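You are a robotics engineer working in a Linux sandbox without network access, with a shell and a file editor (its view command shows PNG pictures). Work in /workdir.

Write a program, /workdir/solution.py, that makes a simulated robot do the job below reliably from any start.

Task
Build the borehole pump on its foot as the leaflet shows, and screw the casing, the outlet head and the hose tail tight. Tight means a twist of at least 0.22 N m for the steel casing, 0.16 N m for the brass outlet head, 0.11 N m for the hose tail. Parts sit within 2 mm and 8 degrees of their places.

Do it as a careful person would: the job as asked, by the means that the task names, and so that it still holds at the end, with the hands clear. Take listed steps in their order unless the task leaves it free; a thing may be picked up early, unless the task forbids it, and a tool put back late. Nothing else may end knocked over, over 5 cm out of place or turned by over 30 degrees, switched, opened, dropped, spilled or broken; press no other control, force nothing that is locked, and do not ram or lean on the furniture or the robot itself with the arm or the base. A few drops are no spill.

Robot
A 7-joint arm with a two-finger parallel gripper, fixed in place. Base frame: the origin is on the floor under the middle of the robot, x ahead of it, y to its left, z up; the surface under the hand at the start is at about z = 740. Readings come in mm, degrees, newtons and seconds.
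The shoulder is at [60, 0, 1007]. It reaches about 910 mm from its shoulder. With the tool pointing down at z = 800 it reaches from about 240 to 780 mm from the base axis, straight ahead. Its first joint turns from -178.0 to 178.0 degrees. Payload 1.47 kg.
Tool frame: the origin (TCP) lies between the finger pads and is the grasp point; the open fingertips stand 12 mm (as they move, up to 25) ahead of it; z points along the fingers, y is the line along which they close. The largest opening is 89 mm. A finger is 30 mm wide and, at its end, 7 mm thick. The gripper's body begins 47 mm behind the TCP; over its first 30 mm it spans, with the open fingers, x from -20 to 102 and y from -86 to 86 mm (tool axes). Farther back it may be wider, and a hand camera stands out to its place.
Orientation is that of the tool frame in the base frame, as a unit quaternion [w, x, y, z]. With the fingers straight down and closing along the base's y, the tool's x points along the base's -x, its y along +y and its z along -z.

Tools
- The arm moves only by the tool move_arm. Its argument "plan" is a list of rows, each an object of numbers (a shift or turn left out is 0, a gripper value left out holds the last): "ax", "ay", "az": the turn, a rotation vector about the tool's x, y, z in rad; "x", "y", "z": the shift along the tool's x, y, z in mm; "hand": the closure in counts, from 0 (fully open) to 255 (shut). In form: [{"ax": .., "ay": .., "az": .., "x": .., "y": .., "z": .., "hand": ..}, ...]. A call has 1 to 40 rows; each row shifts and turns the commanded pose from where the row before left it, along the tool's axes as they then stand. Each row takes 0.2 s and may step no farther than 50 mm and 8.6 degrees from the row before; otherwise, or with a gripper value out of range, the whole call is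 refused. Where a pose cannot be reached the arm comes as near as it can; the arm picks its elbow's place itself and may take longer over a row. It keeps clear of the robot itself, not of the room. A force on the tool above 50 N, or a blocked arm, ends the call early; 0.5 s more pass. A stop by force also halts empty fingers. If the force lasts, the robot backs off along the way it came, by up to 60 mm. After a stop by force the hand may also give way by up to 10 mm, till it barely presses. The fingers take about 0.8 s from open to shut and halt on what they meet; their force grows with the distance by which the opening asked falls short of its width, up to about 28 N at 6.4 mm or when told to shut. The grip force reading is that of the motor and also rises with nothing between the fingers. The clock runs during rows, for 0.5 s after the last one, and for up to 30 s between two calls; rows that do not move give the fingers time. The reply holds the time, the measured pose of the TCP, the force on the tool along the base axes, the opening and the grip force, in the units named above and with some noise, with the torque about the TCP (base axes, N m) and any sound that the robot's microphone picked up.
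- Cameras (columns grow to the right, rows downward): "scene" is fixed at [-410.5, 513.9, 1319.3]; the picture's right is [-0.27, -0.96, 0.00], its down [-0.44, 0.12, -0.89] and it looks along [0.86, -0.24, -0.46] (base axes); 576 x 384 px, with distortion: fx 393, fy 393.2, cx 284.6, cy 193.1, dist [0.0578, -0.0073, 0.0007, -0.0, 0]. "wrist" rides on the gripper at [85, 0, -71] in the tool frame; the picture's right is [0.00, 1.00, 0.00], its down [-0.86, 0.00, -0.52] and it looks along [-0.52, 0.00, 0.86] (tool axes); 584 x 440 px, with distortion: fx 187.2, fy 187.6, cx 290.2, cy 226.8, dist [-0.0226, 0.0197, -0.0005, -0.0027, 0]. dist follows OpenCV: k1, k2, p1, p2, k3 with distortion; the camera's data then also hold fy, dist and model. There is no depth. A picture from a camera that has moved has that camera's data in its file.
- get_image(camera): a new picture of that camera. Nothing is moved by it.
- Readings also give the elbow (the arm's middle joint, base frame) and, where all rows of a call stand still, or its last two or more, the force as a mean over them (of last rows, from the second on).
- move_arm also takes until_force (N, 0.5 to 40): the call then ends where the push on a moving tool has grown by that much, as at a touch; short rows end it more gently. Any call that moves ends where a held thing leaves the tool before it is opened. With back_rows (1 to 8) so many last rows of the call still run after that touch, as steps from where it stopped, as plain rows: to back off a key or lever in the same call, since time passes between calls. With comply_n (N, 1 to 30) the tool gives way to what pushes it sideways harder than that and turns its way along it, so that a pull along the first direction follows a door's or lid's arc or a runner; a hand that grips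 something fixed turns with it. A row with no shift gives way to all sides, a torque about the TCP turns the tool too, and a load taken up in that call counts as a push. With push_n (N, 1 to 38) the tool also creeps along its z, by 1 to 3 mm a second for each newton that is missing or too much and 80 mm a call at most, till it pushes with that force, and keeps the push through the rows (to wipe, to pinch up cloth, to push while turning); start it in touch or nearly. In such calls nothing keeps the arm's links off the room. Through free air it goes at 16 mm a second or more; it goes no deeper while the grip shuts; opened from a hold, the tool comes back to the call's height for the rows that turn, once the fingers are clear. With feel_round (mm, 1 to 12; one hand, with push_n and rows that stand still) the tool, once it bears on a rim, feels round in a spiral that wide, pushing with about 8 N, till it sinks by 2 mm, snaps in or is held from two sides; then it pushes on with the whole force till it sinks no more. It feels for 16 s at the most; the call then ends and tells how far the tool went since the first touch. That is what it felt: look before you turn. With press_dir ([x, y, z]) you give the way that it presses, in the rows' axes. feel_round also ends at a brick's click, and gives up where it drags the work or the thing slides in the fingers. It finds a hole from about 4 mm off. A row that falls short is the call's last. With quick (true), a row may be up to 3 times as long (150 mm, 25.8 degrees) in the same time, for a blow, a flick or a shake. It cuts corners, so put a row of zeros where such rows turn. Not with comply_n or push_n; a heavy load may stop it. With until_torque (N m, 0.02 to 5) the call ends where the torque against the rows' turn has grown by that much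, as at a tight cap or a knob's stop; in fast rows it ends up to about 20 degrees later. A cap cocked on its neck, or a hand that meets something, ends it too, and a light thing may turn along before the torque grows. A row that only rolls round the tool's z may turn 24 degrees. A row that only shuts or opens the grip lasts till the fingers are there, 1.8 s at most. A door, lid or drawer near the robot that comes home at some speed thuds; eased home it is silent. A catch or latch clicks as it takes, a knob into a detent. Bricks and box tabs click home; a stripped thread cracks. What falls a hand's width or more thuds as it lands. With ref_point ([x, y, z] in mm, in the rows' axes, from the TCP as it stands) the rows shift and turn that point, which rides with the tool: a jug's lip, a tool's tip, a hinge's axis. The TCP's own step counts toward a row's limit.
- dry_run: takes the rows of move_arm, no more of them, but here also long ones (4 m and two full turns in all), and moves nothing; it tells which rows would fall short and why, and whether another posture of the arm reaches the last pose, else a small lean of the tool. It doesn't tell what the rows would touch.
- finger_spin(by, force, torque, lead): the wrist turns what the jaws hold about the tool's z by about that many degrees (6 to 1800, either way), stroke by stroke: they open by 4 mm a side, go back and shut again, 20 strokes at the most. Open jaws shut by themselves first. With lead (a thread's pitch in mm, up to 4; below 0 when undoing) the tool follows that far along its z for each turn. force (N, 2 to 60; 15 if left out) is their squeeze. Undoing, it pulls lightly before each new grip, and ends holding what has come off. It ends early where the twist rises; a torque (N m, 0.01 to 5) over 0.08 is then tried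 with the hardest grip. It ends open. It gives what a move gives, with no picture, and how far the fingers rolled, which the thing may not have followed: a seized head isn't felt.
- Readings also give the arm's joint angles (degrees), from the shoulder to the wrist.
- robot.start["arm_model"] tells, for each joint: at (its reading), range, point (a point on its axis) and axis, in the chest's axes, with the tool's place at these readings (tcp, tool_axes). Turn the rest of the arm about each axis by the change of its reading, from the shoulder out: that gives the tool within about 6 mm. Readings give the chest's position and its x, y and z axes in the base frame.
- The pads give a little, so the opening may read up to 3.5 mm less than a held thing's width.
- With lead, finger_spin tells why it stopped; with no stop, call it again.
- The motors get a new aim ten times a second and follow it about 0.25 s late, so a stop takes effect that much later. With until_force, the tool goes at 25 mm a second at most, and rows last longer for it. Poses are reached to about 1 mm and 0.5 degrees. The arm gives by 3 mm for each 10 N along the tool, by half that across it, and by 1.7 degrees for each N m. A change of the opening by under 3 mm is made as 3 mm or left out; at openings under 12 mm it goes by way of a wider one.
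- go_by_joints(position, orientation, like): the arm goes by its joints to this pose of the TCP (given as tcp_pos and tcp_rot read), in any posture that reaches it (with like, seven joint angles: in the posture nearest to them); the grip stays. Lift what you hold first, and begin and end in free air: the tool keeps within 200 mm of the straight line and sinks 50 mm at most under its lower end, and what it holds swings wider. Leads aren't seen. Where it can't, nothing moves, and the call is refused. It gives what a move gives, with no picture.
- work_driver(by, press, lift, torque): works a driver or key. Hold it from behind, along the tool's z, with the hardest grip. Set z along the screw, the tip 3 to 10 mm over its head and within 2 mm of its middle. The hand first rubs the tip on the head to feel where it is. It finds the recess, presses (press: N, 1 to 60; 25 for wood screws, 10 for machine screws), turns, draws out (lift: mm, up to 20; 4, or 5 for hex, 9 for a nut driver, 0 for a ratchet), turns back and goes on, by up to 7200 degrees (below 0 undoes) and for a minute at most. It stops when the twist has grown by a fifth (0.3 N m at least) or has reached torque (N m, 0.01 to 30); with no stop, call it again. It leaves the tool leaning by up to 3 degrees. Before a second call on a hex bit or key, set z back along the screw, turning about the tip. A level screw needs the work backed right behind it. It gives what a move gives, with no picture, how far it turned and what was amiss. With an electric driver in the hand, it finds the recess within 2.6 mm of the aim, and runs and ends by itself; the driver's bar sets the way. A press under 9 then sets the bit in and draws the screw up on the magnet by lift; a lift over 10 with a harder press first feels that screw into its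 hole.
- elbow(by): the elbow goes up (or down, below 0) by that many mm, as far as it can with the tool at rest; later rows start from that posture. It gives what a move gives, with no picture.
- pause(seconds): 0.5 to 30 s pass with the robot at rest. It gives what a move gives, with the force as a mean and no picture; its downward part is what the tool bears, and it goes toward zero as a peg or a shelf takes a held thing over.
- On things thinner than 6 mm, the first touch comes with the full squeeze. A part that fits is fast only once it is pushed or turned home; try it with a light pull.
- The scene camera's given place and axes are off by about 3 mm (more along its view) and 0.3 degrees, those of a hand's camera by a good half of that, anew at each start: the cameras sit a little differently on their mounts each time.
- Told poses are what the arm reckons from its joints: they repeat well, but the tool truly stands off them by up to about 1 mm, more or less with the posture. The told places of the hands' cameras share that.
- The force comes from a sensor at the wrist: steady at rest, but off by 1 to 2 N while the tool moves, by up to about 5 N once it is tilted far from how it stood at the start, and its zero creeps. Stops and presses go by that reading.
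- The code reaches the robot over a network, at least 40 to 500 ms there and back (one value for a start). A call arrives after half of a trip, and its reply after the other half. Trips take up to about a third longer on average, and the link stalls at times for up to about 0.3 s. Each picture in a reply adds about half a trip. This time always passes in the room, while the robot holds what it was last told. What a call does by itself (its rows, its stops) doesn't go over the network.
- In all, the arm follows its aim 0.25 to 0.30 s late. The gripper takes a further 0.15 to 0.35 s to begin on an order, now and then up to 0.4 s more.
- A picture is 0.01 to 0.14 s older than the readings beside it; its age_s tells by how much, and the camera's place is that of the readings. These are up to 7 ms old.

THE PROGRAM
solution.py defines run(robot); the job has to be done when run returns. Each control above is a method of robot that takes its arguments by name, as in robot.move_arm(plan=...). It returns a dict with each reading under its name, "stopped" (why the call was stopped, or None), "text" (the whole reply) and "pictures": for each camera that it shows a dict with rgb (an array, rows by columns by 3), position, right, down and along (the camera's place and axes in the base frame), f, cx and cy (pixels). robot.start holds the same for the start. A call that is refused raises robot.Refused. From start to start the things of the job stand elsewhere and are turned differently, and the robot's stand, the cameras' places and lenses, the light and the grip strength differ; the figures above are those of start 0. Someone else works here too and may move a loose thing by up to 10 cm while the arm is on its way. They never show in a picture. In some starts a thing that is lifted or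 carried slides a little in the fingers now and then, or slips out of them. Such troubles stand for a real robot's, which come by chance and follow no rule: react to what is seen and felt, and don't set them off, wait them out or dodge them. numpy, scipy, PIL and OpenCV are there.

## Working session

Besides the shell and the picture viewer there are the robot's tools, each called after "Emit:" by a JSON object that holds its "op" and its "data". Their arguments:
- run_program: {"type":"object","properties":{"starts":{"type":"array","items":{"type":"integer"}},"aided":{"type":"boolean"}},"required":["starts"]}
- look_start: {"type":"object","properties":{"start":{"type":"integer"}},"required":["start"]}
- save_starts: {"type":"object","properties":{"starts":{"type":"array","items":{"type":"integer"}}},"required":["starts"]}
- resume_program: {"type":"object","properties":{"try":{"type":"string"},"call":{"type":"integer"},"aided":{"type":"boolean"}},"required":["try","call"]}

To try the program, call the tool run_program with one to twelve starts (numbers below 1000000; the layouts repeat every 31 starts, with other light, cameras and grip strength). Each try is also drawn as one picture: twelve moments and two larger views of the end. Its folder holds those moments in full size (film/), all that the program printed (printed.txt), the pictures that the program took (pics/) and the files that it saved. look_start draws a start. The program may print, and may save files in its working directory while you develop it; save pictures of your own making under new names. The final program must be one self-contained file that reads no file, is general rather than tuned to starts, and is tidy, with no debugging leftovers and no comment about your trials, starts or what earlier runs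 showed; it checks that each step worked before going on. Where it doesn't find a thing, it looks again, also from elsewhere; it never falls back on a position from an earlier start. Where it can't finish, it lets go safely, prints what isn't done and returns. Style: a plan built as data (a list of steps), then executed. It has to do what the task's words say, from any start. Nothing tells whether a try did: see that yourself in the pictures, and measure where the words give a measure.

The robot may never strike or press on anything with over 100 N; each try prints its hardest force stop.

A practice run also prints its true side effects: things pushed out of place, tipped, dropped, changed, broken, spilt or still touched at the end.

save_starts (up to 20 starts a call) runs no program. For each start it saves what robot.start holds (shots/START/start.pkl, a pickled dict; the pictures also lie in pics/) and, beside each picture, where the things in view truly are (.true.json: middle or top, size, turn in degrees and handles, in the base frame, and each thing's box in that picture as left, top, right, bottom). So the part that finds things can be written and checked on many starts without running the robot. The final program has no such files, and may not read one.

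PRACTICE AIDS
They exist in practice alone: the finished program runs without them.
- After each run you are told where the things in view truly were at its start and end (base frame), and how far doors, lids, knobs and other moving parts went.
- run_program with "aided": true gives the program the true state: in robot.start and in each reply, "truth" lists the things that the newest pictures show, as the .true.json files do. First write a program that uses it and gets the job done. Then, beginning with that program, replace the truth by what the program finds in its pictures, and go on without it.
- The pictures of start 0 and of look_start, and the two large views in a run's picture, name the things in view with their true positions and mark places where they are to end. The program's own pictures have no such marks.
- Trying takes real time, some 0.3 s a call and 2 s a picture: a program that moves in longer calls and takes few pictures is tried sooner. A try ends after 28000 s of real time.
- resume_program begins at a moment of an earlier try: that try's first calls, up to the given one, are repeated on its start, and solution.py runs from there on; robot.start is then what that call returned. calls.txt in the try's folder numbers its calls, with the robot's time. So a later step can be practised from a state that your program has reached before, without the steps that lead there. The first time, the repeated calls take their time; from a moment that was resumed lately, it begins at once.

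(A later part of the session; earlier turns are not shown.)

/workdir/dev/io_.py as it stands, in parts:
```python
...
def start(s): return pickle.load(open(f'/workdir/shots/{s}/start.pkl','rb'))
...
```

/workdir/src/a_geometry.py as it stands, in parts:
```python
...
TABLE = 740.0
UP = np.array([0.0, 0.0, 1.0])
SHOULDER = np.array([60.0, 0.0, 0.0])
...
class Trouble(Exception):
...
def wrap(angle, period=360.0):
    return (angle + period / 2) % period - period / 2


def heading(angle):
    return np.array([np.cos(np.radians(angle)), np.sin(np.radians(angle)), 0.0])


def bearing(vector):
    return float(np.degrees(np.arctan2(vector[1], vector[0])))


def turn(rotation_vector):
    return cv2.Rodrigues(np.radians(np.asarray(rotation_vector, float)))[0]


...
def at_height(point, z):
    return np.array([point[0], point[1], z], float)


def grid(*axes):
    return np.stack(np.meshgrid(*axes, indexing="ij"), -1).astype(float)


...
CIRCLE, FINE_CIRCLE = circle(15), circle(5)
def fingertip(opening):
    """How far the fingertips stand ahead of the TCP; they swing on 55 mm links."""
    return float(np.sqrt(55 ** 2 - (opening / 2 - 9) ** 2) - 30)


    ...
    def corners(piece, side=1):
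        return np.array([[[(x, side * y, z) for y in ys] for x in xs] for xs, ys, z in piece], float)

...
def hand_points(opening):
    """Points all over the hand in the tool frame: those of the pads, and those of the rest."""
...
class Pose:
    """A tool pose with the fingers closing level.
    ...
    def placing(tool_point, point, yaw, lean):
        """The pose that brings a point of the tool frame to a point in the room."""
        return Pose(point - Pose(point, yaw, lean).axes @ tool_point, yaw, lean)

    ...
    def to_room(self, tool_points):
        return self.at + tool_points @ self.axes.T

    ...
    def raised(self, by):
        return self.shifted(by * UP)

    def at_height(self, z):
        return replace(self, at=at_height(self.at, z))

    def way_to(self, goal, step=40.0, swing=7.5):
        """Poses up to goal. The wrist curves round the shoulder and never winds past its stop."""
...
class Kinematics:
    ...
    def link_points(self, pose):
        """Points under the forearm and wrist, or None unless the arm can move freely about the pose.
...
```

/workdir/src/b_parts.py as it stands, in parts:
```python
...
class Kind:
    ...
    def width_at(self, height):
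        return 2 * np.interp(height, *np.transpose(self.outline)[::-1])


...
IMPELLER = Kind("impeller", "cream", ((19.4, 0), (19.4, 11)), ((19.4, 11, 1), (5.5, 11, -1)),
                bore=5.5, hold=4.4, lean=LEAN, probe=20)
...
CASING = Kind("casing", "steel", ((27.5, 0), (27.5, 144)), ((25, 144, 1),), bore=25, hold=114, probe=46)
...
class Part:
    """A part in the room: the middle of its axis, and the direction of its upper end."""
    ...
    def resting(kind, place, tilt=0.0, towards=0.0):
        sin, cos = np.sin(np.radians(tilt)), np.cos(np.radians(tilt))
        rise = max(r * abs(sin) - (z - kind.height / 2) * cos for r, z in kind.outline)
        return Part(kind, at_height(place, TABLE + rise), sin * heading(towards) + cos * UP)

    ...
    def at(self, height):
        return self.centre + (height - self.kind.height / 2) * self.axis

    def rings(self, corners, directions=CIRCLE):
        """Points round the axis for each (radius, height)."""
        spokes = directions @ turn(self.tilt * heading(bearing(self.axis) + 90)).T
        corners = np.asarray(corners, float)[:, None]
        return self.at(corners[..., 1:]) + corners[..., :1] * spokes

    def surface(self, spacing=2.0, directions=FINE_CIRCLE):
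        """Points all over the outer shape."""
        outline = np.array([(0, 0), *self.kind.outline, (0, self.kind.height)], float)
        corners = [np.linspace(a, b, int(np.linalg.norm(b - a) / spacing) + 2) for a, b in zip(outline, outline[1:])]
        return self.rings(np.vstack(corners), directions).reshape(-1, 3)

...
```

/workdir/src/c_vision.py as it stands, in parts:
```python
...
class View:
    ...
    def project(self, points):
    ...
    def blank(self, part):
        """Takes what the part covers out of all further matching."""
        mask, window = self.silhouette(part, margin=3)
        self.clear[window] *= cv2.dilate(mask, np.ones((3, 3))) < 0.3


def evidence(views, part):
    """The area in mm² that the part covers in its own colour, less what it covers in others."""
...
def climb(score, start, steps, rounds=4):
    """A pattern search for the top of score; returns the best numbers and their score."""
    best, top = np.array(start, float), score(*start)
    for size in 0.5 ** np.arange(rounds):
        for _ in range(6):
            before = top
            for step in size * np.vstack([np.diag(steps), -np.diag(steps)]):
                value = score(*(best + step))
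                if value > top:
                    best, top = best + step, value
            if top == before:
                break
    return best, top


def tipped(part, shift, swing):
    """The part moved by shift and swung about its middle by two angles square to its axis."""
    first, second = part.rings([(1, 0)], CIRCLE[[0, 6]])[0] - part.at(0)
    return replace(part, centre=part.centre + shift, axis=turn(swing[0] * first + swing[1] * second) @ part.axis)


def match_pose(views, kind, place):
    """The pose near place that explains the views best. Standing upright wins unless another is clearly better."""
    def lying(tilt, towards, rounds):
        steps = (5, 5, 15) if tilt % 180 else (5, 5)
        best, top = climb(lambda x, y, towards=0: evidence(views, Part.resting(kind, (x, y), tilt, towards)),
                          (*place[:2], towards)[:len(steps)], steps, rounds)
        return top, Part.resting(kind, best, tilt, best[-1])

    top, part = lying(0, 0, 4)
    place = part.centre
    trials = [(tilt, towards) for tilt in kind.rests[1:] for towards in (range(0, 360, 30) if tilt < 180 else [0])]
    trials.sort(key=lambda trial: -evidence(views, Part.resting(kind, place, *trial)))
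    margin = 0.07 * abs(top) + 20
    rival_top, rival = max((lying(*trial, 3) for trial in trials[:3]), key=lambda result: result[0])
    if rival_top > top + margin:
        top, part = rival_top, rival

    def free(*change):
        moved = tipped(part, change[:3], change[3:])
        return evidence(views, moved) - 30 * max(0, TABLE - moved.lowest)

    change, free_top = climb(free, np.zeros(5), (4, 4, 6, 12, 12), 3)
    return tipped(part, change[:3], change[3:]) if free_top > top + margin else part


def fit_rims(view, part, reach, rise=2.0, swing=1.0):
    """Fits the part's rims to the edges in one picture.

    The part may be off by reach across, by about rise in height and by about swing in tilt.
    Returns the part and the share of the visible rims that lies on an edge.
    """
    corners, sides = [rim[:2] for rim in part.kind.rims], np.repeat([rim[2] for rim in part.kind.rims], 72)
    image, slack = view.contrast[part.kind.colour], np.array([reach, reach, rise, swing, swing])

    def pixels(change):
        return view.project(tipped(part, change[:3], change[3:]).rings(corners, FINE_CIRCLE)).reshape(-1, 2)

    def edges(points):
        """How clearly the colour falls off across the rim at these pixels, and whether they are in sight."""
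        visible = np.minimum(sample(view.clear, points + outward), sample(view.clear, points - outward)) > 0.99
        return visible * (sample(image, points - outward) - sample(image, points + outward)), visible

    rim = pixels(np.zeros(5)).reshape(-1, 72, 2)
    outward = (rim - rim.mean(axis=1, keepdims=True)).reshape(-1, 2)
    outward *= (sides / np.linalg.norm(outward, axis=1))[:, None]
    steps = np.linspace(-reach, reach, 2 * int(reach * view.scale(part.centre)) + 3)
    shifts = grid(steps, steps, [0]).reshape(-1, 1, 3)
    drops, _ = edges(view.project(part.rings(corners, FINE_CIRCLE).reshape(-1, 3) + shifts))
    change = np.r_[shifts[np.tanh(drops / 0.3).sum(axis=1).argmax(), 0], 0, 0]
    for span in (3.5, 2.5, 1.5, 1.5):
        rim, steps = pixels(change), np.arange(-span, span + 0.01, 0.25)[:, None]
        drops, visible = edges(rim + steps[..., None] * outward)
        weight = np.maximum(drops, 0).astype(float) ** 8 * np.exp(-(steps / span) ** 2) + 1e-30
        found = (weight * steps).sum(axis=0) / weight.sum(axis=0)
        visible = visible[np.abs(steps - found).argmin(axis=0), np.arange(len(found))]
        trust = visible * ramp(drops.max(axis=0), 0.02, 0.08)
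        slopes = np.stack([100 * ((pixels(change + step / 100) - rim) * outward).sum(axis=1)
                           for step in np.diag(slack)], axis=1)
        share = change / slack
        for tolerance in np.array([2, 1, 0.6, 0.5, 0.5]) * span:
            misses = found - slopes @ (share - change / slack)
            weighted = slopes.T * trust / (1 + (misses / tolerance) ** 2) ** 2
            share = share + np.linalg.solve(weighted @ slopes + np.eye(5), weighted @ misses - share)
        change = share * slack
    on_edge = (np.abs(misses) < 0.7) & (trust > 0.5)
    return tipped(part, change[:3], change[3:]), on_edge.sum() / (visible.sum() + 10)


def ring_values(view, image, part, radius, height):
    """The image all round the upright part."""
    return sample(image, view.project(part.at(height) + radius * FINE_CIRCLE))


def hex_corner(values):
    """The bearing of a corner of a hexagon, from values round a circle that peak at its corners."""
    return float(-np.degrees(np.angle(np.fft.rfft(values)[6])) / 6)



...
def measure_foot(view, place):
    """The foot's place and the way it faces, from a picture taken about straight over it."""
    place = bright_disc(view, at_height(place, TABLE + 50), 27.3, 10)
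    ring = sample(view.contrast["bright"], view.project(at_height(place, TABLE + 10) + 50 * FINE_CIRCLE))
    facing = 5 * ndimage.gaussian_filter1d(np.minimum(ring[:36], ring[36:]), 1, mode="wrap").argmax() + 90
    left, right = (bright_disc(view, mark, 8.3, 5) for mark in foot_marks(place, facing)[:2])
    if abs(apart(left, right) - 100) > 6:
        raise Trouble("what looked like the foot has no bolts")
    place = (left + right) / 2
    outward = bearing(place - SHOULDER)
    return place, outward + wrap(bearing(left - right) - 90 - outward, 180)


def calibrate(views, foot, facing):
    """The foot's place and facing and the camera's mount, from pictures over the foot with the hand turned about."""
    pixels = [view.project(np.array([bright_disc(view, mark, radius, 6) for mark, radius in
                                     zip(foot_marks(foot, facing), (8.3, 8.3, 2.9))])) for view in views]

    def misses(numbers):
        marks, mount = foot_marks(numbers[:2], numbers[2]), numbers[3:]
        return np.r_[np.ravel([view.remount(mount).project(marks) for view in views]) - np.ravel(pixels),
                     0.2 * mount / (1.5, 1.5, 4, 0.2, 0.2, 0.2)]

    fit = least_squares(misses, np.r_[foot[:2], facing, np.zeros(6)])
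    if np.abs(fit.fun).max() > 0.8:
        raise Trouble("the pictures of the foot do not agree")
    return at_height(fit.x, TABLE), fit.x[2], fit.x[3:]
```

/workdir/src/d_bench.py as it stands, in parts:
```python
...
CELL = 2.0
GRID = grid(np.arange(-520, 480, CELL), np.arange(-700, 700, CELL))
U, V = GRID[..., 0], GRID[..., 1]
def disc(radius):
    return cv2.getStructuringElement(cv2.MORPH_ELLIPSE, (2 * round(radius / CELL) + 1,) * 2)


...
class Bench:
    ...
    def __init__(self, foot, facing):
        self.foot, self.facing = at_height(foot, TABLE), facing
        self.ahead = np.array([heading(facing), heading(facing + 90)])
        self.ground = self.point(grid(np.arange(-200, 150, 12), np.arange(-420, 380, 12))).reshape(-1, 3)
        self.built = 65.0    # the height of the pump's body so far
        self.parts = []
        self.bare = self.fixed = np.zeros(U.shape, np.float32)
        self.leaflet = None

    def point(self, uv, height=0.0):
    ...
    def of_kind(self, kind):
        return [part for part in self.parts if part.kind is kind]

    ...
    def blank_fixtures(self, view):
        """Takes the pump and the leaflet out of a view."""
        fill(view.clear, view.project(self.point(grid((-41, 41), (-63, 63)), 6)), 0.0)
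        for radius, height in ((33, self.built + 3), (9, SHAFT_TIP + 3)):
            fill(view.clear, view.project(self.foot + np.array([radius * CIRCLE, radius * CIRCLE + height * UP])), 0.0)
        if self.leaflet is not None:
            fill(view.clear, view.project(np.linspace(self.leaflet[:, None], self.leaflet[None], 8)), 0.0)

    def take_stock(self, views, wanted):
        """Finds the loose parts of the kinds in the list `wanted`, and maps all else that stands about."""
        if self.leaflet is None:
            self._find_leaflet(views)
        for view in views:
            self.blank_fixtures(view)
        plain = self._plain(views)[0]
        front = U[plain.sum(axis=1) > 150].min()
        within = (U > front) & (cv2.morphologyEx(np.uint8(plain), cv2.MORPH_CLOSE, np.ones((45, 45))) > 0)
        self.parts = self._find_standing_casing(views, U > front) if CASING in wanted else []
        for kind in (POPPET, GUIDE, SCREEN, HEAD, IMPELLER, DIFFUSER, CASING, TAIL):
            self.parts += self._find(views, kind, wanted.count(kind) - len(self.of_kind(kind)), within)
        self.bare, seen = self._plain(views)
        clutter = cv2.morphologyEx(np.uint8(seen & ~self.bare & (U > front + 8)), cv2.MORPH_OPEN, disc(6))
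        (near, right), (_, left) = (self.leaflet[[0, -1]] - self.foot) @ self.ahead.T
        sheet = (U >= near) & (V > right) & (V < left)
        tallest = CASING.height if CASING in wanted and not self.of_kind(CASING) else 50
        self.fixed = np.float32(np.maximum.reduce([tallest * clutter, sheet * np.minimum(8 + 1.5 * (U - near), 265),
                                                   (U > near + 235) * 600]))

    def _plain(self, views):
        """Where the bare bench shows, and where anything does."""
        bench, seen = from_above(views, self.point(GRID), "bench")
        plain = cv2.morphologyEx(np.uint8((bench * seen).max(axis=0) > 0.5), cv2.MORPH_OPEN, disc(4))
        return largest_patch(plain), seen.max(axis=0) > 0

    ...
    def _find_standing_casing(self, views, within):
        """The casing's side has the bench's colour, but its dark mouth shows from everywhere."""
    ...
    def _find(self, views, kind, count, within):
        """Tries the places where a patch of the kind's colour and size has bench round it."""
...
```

```bash
cd /workdir && python - <<'E'
p='/workdir/src/c_vision.py'; s=open(p).read()
s=s.replace("(8.3, 8.3, 2.9)","(8.5, 8.5, 2.7)").replace("mark, 8.3, 5)","mark, 8.5, 5)")
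a=s.index('def tipped'); b=s.index('def match_pose')
s=s[:a]+'''def tipped(part, shift, swing):
    """The part moved by shift and swung about its middle by a rotation vector."""
    return replace(part, centre=part.centre + shift, axis=turn(swing) @ part.axis)


'''+s[b:]
s=s.replace('''    def free(*change):
        moved = tipped(part, change[:3], change[3:])
        return evidence(views, moved) - 30 * max(0, TABLE - moved.lowest)

    change, free_top = climb(free, np.zeros(5), (4, 4, 6, 12, 12), 3)
    return tipped(part, change[:3], change[3:]) if free_top > top + margin else part
''','''    pivots = part.rings([(1, 0)], CIRCLE[[0, 6]])[0] - part.at(0)

    def free(*change):
        moved = tipped(part, change[:3], change[3:] @ pivots)
        return evidence(views, moved) - 30 * max(0, TABLE - moved.lowest)

    change, free_top = climb(free, np.zeros(5), (4, 4, 6, 12, 12), 3)
    return tipped(part, change[:3], change[3:] @ pivots) if free_top > top + margin else part
''')
s=s.replace("def fit_rims(view, part, reach, rise=2.0, swing=1.0):","def fit_rims(view, part, reach, rise=0.3, swing=np.zeros(3)):")
s=s.replace("The part may be off by reach across, by about rise in height and by about swing in tilt.","The part may be off by reach across, by about rise in height and by about the rotation vector swing.")
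s=s.replace("np.array([reach, reach, rise, swing, swing])","np.array([reach, reach, rise, 1.0])")
s=s.replace("view.project(tipped(part, change[:3], change[3:]).rings(corners, FINE_CIRCLE)).reshape(-1, 2)","view.project(tipped(part, change[:3], change[3] * swing).rings(corners, FINE_CIRCLE)).reshape(-1, 2)")
s=s.replace("pixels(np.zeros(5))","pixels(np.zeros(4))").replace(".argmax(), 0], 0, 0]",".argmax(), 0], 0]").replace("np.eye(5), weighted","np.eye(4), weighted")
s=s.replace("return tipped(part, change[:3], change[3:]), on_edge","return tipped(part, change[:3], change[3] * swing), on_edge")
s=s.replace('''def hex_corner(values):
    """The bearing of a corner of a hexagon, from values round a circle that peak at its corners."""
    return float(-np.degrees(np.angle(np.fft.rfft(values)[6])) / 6)
''','''def hex_corner(view, impeller):
    """The bearing of a corner of the impeller's hexagonal bore."""
    dark = sum(ring_values(view, view.contrast["black"], impeller, radius, IMPELLER.height) for radius in (5.3, 5.8))
    return float(-np.degrees(np.angle(np.fft.rfft(dark)[6])) / 6)
''')
open(p,'w').write(s)

p='/workdir/src/d_bench.py'; s=open(p).read()
s=s.replace('''        self.bare = self.fixed = np.zeros(U.shape, np.float32)
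        self.leaflet = None
''','''        self.top = np.zeros(U.shape, bool)           # where the bench top is
        self.fixed = np.zeros(U.shape, np.float32)   # the heights of all that is neither part nor pump
        self.leaflet = None
''')
s=s.replace("        within = (U > front) & (cv2.morph","        self.top = (U > front) & (cv2.morph").replace("len(self.of_kind(kind)), within)","len(self.of_kind(kind)), self.top)")
s=s.replace("self.bare, seen = self._plain(views)","plain, seen = self._plain(views)").replace("seen & ~self.bare &","seen & ~plain &")
s=s.replace('''    def _plain(self''','''    def find_again(self, views, part):
        """Replaces a part by what close views show near its place; returns that, or None."""
        self.parts.remove(part)
        for view in views:
            self.blank_fixtures(view)
            for other in self.parts:
                if other.kind is part.kind or part.kind.colour == "steel":
                    view.blank(other)
        near = np.linalg.norm(self.point(GRID) - at_height(part.centre, TABLE), axis=2) < 130
        found = self._find_standing_casing(views, near) if part.kind is CASING else []
        found = found or self._find(views, part.kind, 1, near & self.top)
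        self.parts += found
        return found[0] if found else None

    def free_places(self):
        """The most open places within easy reach."""
        points = self.point(GRID)
        space = CELL * cv2.distanceTransform(np.uint8(self.top & (self.heights() == 0)), cv2.DIST_L2, 5)
        reach = np.linalg.norm((points - SHOULDER)[..., :2], axis=2)
        score = np.minimum(space, 90) - 0.3 * np.maximum(np.abs(reach - 540) - 70, 0) - np.hypot(U, V) / 50
        for _ in range(5):
            peak = np.unravel_index(score.argmax(), score.shape)
            yield points[peak], space[peak]
            score[np.linalg.norm(points - points[peak], axis=2) < 50] = -np.inf

    def _plain(self''')
open(p,'w').write(s)
E
cat > src/e_plan.py <<'E'


# ---------------------------------------------------------------- grips and ways

GAP = 6.0                       # the pads stand this far off a part before they close on it
MARGINS = (2, 4, 8, 14, 22)
LEANS = (-33, -15, 0, 15, 33, 45, 57)


def fitting_point(width):
    """The point of the pads where a part's axis crosses their tips."""
    return np.array([-11.0, 0.0, fingertip(width)])


@dataclass(frozen=True, eq=False)
class Grip:
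    """A part between the pads: its middle and its axis in the tool frame, and its width there."""
    kind: Kind
    centre: np.ndarray
    axis: np.ndarray
    width: float

    @staticmethod
    def of(part, pose, width):
        return Grip(part.kind, (part.centre - pose.at) @ pose.axes, part.axis @ pose.axes, width)

    @property
    def lean(self):
        """The lean at which the part stands upright."""
        return float(np.degrees(np.arctan2(self.axis[0], -self.axis[2])))

    def held(self, pose):
        return Part(self.kind, pose.to_room(self.centre), pose.axes @ self.axis)

    def upright(self, point, yaw):
        """The pose that holds the part upright with its lower end at point."""
        return Pose.placing(self.centre - self.kind.height / 2 * self.axis, point, yaw, self.lean)

    def set_down(self, place, yaw, lean):
        pose = Pose.placing(self.centre, place, yaw, lean)
        return pose.raised(TABLE - self.held(pose).lowest)


@dataclass(frozen=True, eq=False)
class Pick:
    """A way to take a part. With lean_after it is only taken to be set down at that lean in the open."""
    part: Part
    pose: Pose
    width: float
    lean_after: float = None


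def approaches(part):
    """The yaws at which the pads close across the part, each with its tilt towards the camera's side."""
    flat = min(part.tilt, 180 - part.tilt) < 8
    yaws = bearing(part.centre - SHOULDER) + np.arange(-140, 141, 10) if flat \
        else bearing(part.axis) + np.array([0, 180, -8, 8, 172, 188])
    return [(yaw, np.degrees(np.arctan2(part.axis @ heading(yaw), part.axis[2]))) for yaw in yaws]


def fitting_picks(part):
    """Grips in which the part can go straight onto the pump."""
    kind, width = part.kind, part.kind.width_at(part.kind.hold)
    return [Pick(part, Pose.placing(fitting_point(width), part.at(kind.hold), yaw, kind.lean - tilt), width)
            for yaw, tilt in approaches(part) if LEANS[0] <= kind.lean - tilt <= LEANS[-1]]


def moving_picks(part):
    """Grips for moving the part into the open and turning it as far towards upright as the bench allows."""
    kind, picks = part.kind, []
    height = max(kind.waist, kind.height - 30) if part.tilt < 45 else kind.waist
    width = kind.width_at(height)
    for yaw, tilt in approaches(part):
        for lean in LEANS:
            swings = [(rest, wrap(tilt - side * rest)) for rest in kind.rests for side in (1, -1)] + [(part.tilt, 0)]
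            rest, swing = next(pair for pair in swings if LEANS[0] - 6 <= lean + pair[1] <= LEANS[-1] + 6)
            after = float(np.clip(lean + swing, LEANS[0], LEANS[-1]))
            lying = Part.resting(kind, part.centre, rest)
            point = pad_point(width, (lean, after), [it.at(height)[2] - it.lowest for it in (part, lying)])
            if point is not None:
                picks.append(Pick(part, Pose.placing(point, part.at(height), yaw, lean), width, after))
    return picks


def pad_point(width, leans, heights):
    """The innermost point of the pads that keeps them off the bench when held at these leans and heights."""
    x, depth = grid(np.arange(-12, 13), np.arange(9)).reshape(-1, 2).T
    clear = np.all([depth * np.cos(lean) + 15 * abs(np.sin(lean)) + x * np.sin(lean) < height - 2
                    for lean, height in zip(np.radians(leans), heights)], axis=0)
    best = (clear * (np.minimum(depth + 3, 15 - np.abs(x)) + (depth + 15 - np.abs(x)) / 100)).argmax()
    return np.array([x[best], 0.0, fingertip(width) - depth[best]]) if clear.any() else None


class Relief:
    """The heights on the bench, grown by several margins, to keep the arm clear of them."""

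    def __init__(self, bench, kinematics, without=None, pump=True):
        self.cells, self.kinematics = bench.cells, kinematics
        heights = bench.heights(without, pump)
        grown = {margin: cv2.dilate(heights, disc(margin)) for margin in MARGINS}
        self.levels = {margin: TABLE + level + margin * (level > 0) for margin, level in grown.items()}

    def _points(self, pose, opening, grip):
        links = self.kinematics.link_points(pose)
        if links is None:
            return None
        pads, hand = hand_points(round(opening))
        load = [grip.held(pose).surface(8, CIRCLE) + UP] if grip else []
        return np.vstack([pose.to_room(pads), pose.to_room(hand) - 3 * UP, links - 8 * UP, *load])

    def room(self, pose, opening, grip=None):
        """The margin by which the arm clears everything at pose and straight above it; 0 if it does not."""
        points = self._points(pose, opening, grip)
        if points is None or self.kinematics.link_points(pose.raised(60)) is None:
            return 0
        cells = self.cells(points)
        return max((margin for margin, level in self.levels.items() if (points[:, 2] > level[cells]).all()), default=0)

    def merit(self, pose, opening, grip=None):
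        """How good a pose is to work at: mostly its room, then a well bent wrist. None if it is no use."""
        room = self.room(pose, opening, grip)
        return min(room, 14) - abs(abs(pose.roll) - 70) / 20 if room else None

    def lifted(self, pose, opening, grip=None):
        """The pose raised till all is well clear, or None if the arm cannot be there."""
        for _ in range(5):
            points = self._points(pose, opening, grip)
            if points is None:
                return None
            lack = (np.maximum(self.levels[MARGINS[-1]][self.cells(points)], TABLE + 15) - points[:, 2]).max()
            if lack < 1:
                return pose
            pose = pose.raised(lack)
        return None

    def route(self, start, goal, grip):
        """A low way for a held part from over start to over goal, or None if the arm cannot follow it."""
        low = min(start.at[2], goal.at[2])
        way = [start, *start.at_height(low).way_to(goal.at_height(low), 25)[:-1], goal.at_height(low)]
        way = [self.lifted(pose.at_height(max(pose.at[2], low + 20)), grip.width, grip) for pose in way]
        if None in way:
            return None
        heights = ndimage.maximum_filter1d([pose.at[2] for pose in way], 3)
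        heights = np.minimum(np.maximum.accumulate(heights), np.maximum.accumulate(heights[::-1])[::-1])
        way = [pose.at_height(z) for pose, z in zip(way, heights)]
        return way if all(self.kinematics.link_points(pose) is not None for pose in way) else None


def best(options, merit):
    """The option with the highest merit, or None if none has any."""
    rated = [(rating, option) for option in options if (rating := merit(option)) is not None]
    return max(rated, key=lambda pair: pair[0])[1] if rated else None
E
sed -i 's/    best = (clear \* (np.minimum/    pick = (clear * (np.minimum/; s/np.array(\[x\[best\], 0.0, fingertip(width) - depth\[best\]\])/np.array([x[pick], 0.0, fingertip(width) - depth[pick]])/' src/e_plan.py
sed -i 's/best, top = np.array(start, float), score(\*start)/numbers, top = np.array(start, float), score(*start)/; s/value = score(\*(best + step))/value = score(*(numbers + step))/; s/best, top = best + step, value/numbers, top = numbers + step, value/; s/    return best, top/    return numbers, top/; s/        best, top = climb(lambda x, y, towards=0/        found, top = climb(lambda x, y, towards=0/; s/Part.resting(kind, best, tilt, best\[-1\])/Part.resting(kind, found, tilt, found[-1])/' src/c_vision.py; grep -n "best" src/c_vision.py
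```

```text
134:    """A pattern search for the top of score; returns the best numbers and their score."""
154:    """The pose near place that explains the views best. Standing upright wins unless another is clearly better."""
```

```bash
cd /workdir && wc -l src/*.py && cat dev/build.sh
```

```text
  207 src/a_geometry.py
  113 src/b_parts.py
  294 src/c_vision.py
  175 src/d_bench.py
  152 src/e_plan.py
  108 src/f_arm.py
   51 src/g_job.py
 1100 total
#!/bin/sh
# usage: build.sh [extra dev files appended]
cd /workdir && cat src/*.py "$@" > solution.py && python -c "import ast;ast.parse(open('solution.py').read())" && wc -l solution.py
```

```bash
cd /workdir && cat src/a_geometry.py src/b_parts.py
```

```text
"""Builds the borehole pump on its foot and screws the casing, outlet head and hose tail tight.

Lengths are in mm and angles in degrees, in the base frame unless a name says otherwise.
"""
from dataclasses import dataclass, replace
from functools import lru_cache

import cv2
import numpy as np
from scipy import ndimage
from scipy.optimize import least_squares
from scipy.spatial.transform import Rotation

TABLE = 740.0
UP = np.array([0.0, 0.0, 1.0])
SHOULDER = np.array([60.0, 0.0, 0.0])
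CAMERA = np.array([85.0, 0.0, -71.0])   # the wrist camera in the tool frame
WRIST = np.array([0.0, 0.0, -250.0])    # the wrist's middle in the tool frame
LEAN = 33.0   # at this lean the camera looks straight down and the shaft passes the palm


class Trouble(Exception):
    """A step did not work out; the message says what was seen or felt."""


# ---------------------------------------------------------------- geometry

def wrap(angle, period=360.0):
    return (angle + period / 2) % period - period / 2


def heading(angle):
    return np.array([np.cos(np.radians(angle)), np.sin(np.radians(angle)), 0.0])


def bearing(vector):
    return float(np.degrees(np.arctan2(vector[1], vector[0])))


def turn(rotation_vector):
    return cv2.Rodrigues(np.radians(np.asarray(rotation_vector, float)))[0]


def apart(a, b):
    """Distance seen from above."""
    return float(np.hypot(a[0] - b[0], a[1] - b[1]))


def at_height(point, z):
    return np.array([point[0], point[1], z], float)


def grid(*axes):
    return np.stack(np.meshgrid(*axes, indexing="ij"), -1).astype(float)


def circle(step):
    return np.array([heading(angle) for angle in range(0, 360, step)])


CIRCLE, FINE_CIRCLE = circle(15), circle(5)


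def fingertip(opening):
    """How far the fingertips stand ahead of the TCP; they swing on 55 mm links."""
    return float(np.sqrt(55 ** 2 - (opening / 2 - 9) ** 2) - 30)


def hand_pieces(opening):
    """The hand as convex pieces in the tool frame, each given by two rectangles; the pads come first."""
    half, tip = opening / 2, fingertip(opening)
    fingers = [(((-15, 15), (half, half + 7), tip), ((-15, 15), (half, half + 13), tip - 42)),
               (((-9, 9), (half + 6, half + 14), tip - 27), ((-14, 14), (half, half + 20), tip - 42)),
               (((-14, 14), (half, half + 20), tip - 42), ((-14, 14), (half / 2, half + 34), -47)),
               (((-14, 14), (0, half + 34), -47), ((-14, 14), (0, half + 42), -77))]
    body = [(((-20, 20), (-50, 50), -47), ((-37, 37), (-50, 50), -75)),
            (((-37, 37), (-50, 50), -75), ((-45, 45), (-50, 50), -170)),
            (((-57, -36), (-17, 17), -79), ((-57, -36), (-17, 17), -114)),
            (((72, 98), (-13, 13), -55), ((68, 102), (-13, 13), -95)),
            (((35, 85), (-10, 10), -85), ((35, 60), (-10, 10), -125))]

    def corners(piece, side=1):
        return np.array([[[(x, side * y, z) for y in ys] for x in xs] for xs, ys, z in piece], float)

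    return [corners(piece, side) for piece in fingers for side in (1, -1)] + [corners(piece) for piece in body]


@lru_cache(None)
def hand_points(opening):
    """Points all over the hand in the tool frame: those of the pads, and those of the rest."""
    def skin(corners, spacing):
        counts = [int(np.linalg.norm(np.diff(corners, axis=axis), axis=3).max() / spacing) + 2 for axis in range(3)]
        shares = grid(*(np.linspace(0, 1, count) for count in counts)).reshape(-1, 3)
        shares = shares[(shares % 1 == 0).any(axis=1)]
        return np.einsum("ni,nj,nk,ijkx->nx", *np.stack([1 - shares.T, shares.T], -1), corners)

    pieces = hand_pieces(opening)
    return np.vstack([skin(piece, 5) for piece in pieces[:2]]), np.vstack([skin(piece, 11) for piece in pieces[2:]])


@dataclass(frozen=True, eq=False)
class Pose:
    """A tool pose with the fingers closing level.

    yaw is the direction of the camera's side; lean swings the fingers towards that side.
    """
    at: np.ndarray
    yaw: float
    lean: float

    @staticmethod
    def placing(tool_point, point, yaw, lean):
        """The pose that brings a point of the tool frame to a point in the room."""
        return Pose(point - Pose(point, yaw, lean).axes @ tool_point, yaw, lean)

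    @property
    def axes(self):
        return turn([0, 0, self.yaw]) @ np.diag([1.0, -1.0, -1.0]) @ turn([0, self.lean, 0])

    @property
    def roll(self):
        """The yaw against the way in which the arm reaches out."""
        return wrap(self.yaw - bearing(self.to_room(WRIST) - SHOULDER))

    @property
    def in_plane(self):
        return abs(self.roll) < 1

    def to_room(self, tool_points):
        return self.at + tool_points @ self.axes.T

    def shifted(self, by):
        return replace(self, at=self.at + by)

    def raised(self, by):
        return self.shifted(by * UP)

    def at_height(self, z):
        return replace(self, at=at_height(self.at, z))

    def way_to(self, goal, step=40.0, swing=7.5):
        """Poses up to goal. The wrist curves round the shoulder and never winds past its stop."""
        a, b = self.to_room(WRIST) - SHOULDER, goal.to_room(WRIST) - SHOULDER
        sweep = wrap(bearing(b) - bearing(a))
        spin, tip = sweep + goal.roll - self.roll, goal.lean - self.lean
        count = int(np.hypot(spin, tip) / swing) + 1
        while True:
            way = [Pose.placing(WRIST, SHOULDER + ((1 - f) * np.hypot(*a[:2]) + f * np.hypot(*b[:2]))
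                                * heading(bearing(a) + f * sweep) + (a[2] + f * (b[2] - a[2])) * UP,
                                self.yaw + f * spin, self.lean + f * tip) for f in np.arange(count + 1) / count]
            longest = np.linalg.norm(np.diff([pose.at for pose in way], axis=0), axis=1).max()
            if longest <= step:
                return way[1:]
            count = int(count * longest / step) + 1


class Kinematics:
    """The arm's chain, used to judge reach and where the links are."""

    def __init__(self, start):
        model, chest = start["arm_model"], np.array(start["chest position"])
        self.zero, self.limits = np.array(model["at"]), np.array(model["range"])
        self.points, self.tcp = model["point"] + chest, model["tcp"] + chest
        self.axes = np.array([axis / np.linalg.norm(axis) for axis in np.array(model["axis"])])
        self.tool = Rotation.from_matrix(np.transpose(model["tool_axes"])).as_matrix()

    def forward(self, joints):
        rotation, shift, points, axes = np.eye(3), np.zeros(3), [], []
        for point, axis, angle in zip(self.points, self.axes, joints - self.zero):
            points.append(rotation @ point + shift)
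            axes.append(rotation @ axis)
            step = turn(axis * angle)
            shift = shift + rotation @ (point - step @ point)
            rotation = rotation @ step
        return rotation @ self.tcp + shift, rotation @ self.tool, np.array(points), np.array(axes)

    def solve(self, pose):
        """Joint angles for the pose with the elbow up, or None if it is out of reach."""
        axes = pose.axes
        joints = np.array([wrap(pose.yaw - pose.roll), 20, 0, 90, 0, 90, -pose.roll])
        for _ in range(25):
            tcp, tool, points, joint_axes = self.forward(joints)
            error = np.r_[pose.at - tcp, 200 * cv2.Rodrigues(axes @ tool.T)[0].ravel(), -200 * np.radians(joints[2])]
            if np.abs(error).max() < 0.7:
                return joints
            jacobian = np.vstack([np.cross(joint_axes, tcp - points).T, 200 * joint_axes.T, 200 * np.eye(7)[2]])
            step = np.linalg.solve(jacobian.T @ jacobian + 30 * np.eye(7), jacobian.T @ error)
            joints = np.clip(joints + np.degrees(step) / max(1, np.abs(step).max() / 0.5),
                             self.limits[:, 0] + 6, self.limits[:, 1] - 6)
        return None

    def link_points(self, pose):
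        """Points under the forearm and wrist, or None unless the arm can move freely about the pose.

        A straight wrist can only follow moves in the arm's own plane.
        """
        joints = self.solve(pose) if apart(pose.to_room(WRIST), SHOULDER) > 230 else None
        if joints is None or not 38 < joints[3] < 168 or np.abs(joints[[4, 6]]).max() > 160:
            return None
        if joints[5] < 16 and not pose.in_plane:
            return None
        _, _, points, axes = self.forward(joints)
        spine = np.vstack([np.linspace(points[4] - 300 * axes[4], points[4], 16),
                           np.linspace(points[4], pose.to_room(WRIST), 4),
                           pose.to_room(np.linspace(WRIST, (0, 0, -175), 4))])
        ball = np.vstack([CIRCLE[::2], 0.7 * (CIRCLE[::3] - UP), -UP])
        return (spine[:, None] + 52 * ball).reshape(-1, 3)


# ---------------------------------------------------------------- the parts and the plan

@dataclass(frozen=True)
class Kind:
    """A part's shape about its axis and how it is handled. Heights count from its lower end."""
    name: str
    colour: str
    outline: tuple          # corners of the outer shape as (radius, height)
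    rims: tuple             # circles that show from above as (radius, height, +1 if the part lies inside)
    bore: float = 0.0       # radius of the hole right through it
    hold: float = 0.0       # where the fingertips cross its axis for fitting
    lean: float = 45.0      # the tool's lean for fitting
    probe: float = 0.0      # the opening at which the fingertips can press on its top
    rests: tuple = (0, 90, 180)   # tilts at which it can lie on the bench

    @property
    def height(self):
        return self.outline[-1][1]

    @property
    def radius(self):
        return max(r for r, _ in self.outline)

    @property
    def waist(self):
        """The height of the middle of its widest section."""
        return float(np.mean([z for r, z in self.outline if r == self.radius]))

    def width_at(self, height):
        return 2 * np.interp(height, *np.transpose(self.outline)[::-1])


SCREEN = Kind("intake screen", "blue", ((30, 0), (30, 22)), ((30, 22, 1), (28, 0, -1)),
              bore=28, hold=12, lean=LEAN, probe=57, rests=(0, 90))
IMPELLER = Kind("impeller", "cream", ((19.4, 0), (19.4, 11)), ((19.4, 11, 1), (5.5, 11, -1)),
                bore=5.5, hold=4.4, lean=LEAN, probe=20)
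DIFFUSER = Kind("diffuser", "black", ((24.5, 0), (24.5, 19), (21.7, 22)), ((24.5, 19, 1), (7.3, 22, -1)),
                bore=7.3, hold=7, lean=LEAN, probe=22)
GUIDE = Kind("shaft guide", "green", ((24.5, 0), (24.5, 30)), ((24.5, 29, 1),), bore=4.5, hold=12, probe=22)
POPPET = Kind("poppet", "red", ((3.5, 0), (3.5, 13), (20, 13), (20, 16.5), (6.2, 17), (6.2, 30)), ((20, 16, 1),),
              hold=22, rests=(0, 38, 135, 180))
CASING = Kind("casing", "steel", ((27.5, 0), (27.5, 144)), ((25, 144, 1),), bore=25, hold=114, probe=46)
HEAD = Kind("outlet head", "brass", ((24.5, 0), (24.5, 5), (27.5, 5), (27.5, 18), (13, 28), (13, 35.5)),
            ((27.5, 18, 1),), bore=8, hold=9, probe=16)
TAIL = Kind("hose tail", "steel", ((8, 0), (8, 9), (12, 9), (12, 20), (6.7, 20), (6.7, 46)), ((4, 46, -1),),
            bore=4, hold=27)


@dataclass(frozen=True)
class Step:
    """One picture of the leaflet: a part, and the height over the bench at which its lower end is to sit."""
    kind: Kind
    seat: float
    twist: float = 0.0      # in N m, for a part that is screwed on
    wrench: float = 0.0     # how far up the part the fingertips reach to screw it


PLAN = [
    Step(SCREEN, 28),
    *(step for stage in range(5) for step in (Step(IMPELLER, 67 + 19 * stage), Step(DIFFUSER, 64 + 19 * stage))),
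    Step(GUIDE, 159),
    Step(POPPET, 176),
    Step(CASING, 52, twist=0.22, wrench=107),
    Step(HEAD, 190.5, twist=0.16, wrench=7),
    Step(TAIL, 217, twist=0.11, wrench=11),
]
PITCH, THREAD = 1.5, 4.5   # of all three threads: the pitch, and the length that is screwed in
SHAFT_TIP, HEX_TOP = 172.0, 155.0


@dataclass(frozen=True, eq=False)
class Part:
    """A part in the room: the middle of its axis, and the direction of its upper end."""
    kind: Kind
    centre: np.ndarray
    axis: np.ndarray

    @staticmethod
    def resting(kind, place, tilt=0.0, towards=0.0):
        sin, cos = np.sin(np.radians(tilt)), np.cos(np.radians(tilt))
        rise = max(r * abs(sin) - (z - kind.height / 2) * cos for r, z in kind.outline)
        return Part(kind, at_height(place, TABLE + rise), sin * heading(towards) + cos * UP)

    @property
    def tilt(self):
        return float(np.degrees(np.arctan2(np.hypot(*self.axis[:2]), self.axis[2])))

    @property
    def lowest(self):
        return float(self.rings(self.kind.outline)[..., 2].min())

    def at(self, height):
        return self.centre + (height - self.kind.height / 2) * self.axis

    def rings(self, corners, directions=CIRCLE):
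        """Points round the axis for each (radius, height)."""
        spokes = directions @ turn(self.tilt * heading(bearing(self.axis) + 90)).T
        corners = np.asarray(corners, float)[:, None]
        return self.at(corners[..., 1:]) + corners[..., :1] * spokes

    def surface(self, spacing=2.0, directions=FINE_CIRCLE):
        """Points all over the outer shape."""
        outline = np.array([(0, 0), *self.kind.outline, (0, self.kind.height)], float)
        corners = [np.linspace(a, b, int(np.linalg.norm(b - a) / spacing) + 2) for a, b in zip(outline, outline[1:])]
        return self.rings(np.vstack(corners), directions).reshape(-1, 3)

    def touches(self, points, margin):
        heights = (points - self.at(0)) @ self.axis
        radii = np.linalg.norm(np.cross(points - self.centre, self.axis), axis=1)
        return bool(np.any((np.abs(heights - self.kind.height / 2) < self.kind.height / 2 + margin)
                           & (radii < self.kind.width_at(heights) / 2 + margin)))
```

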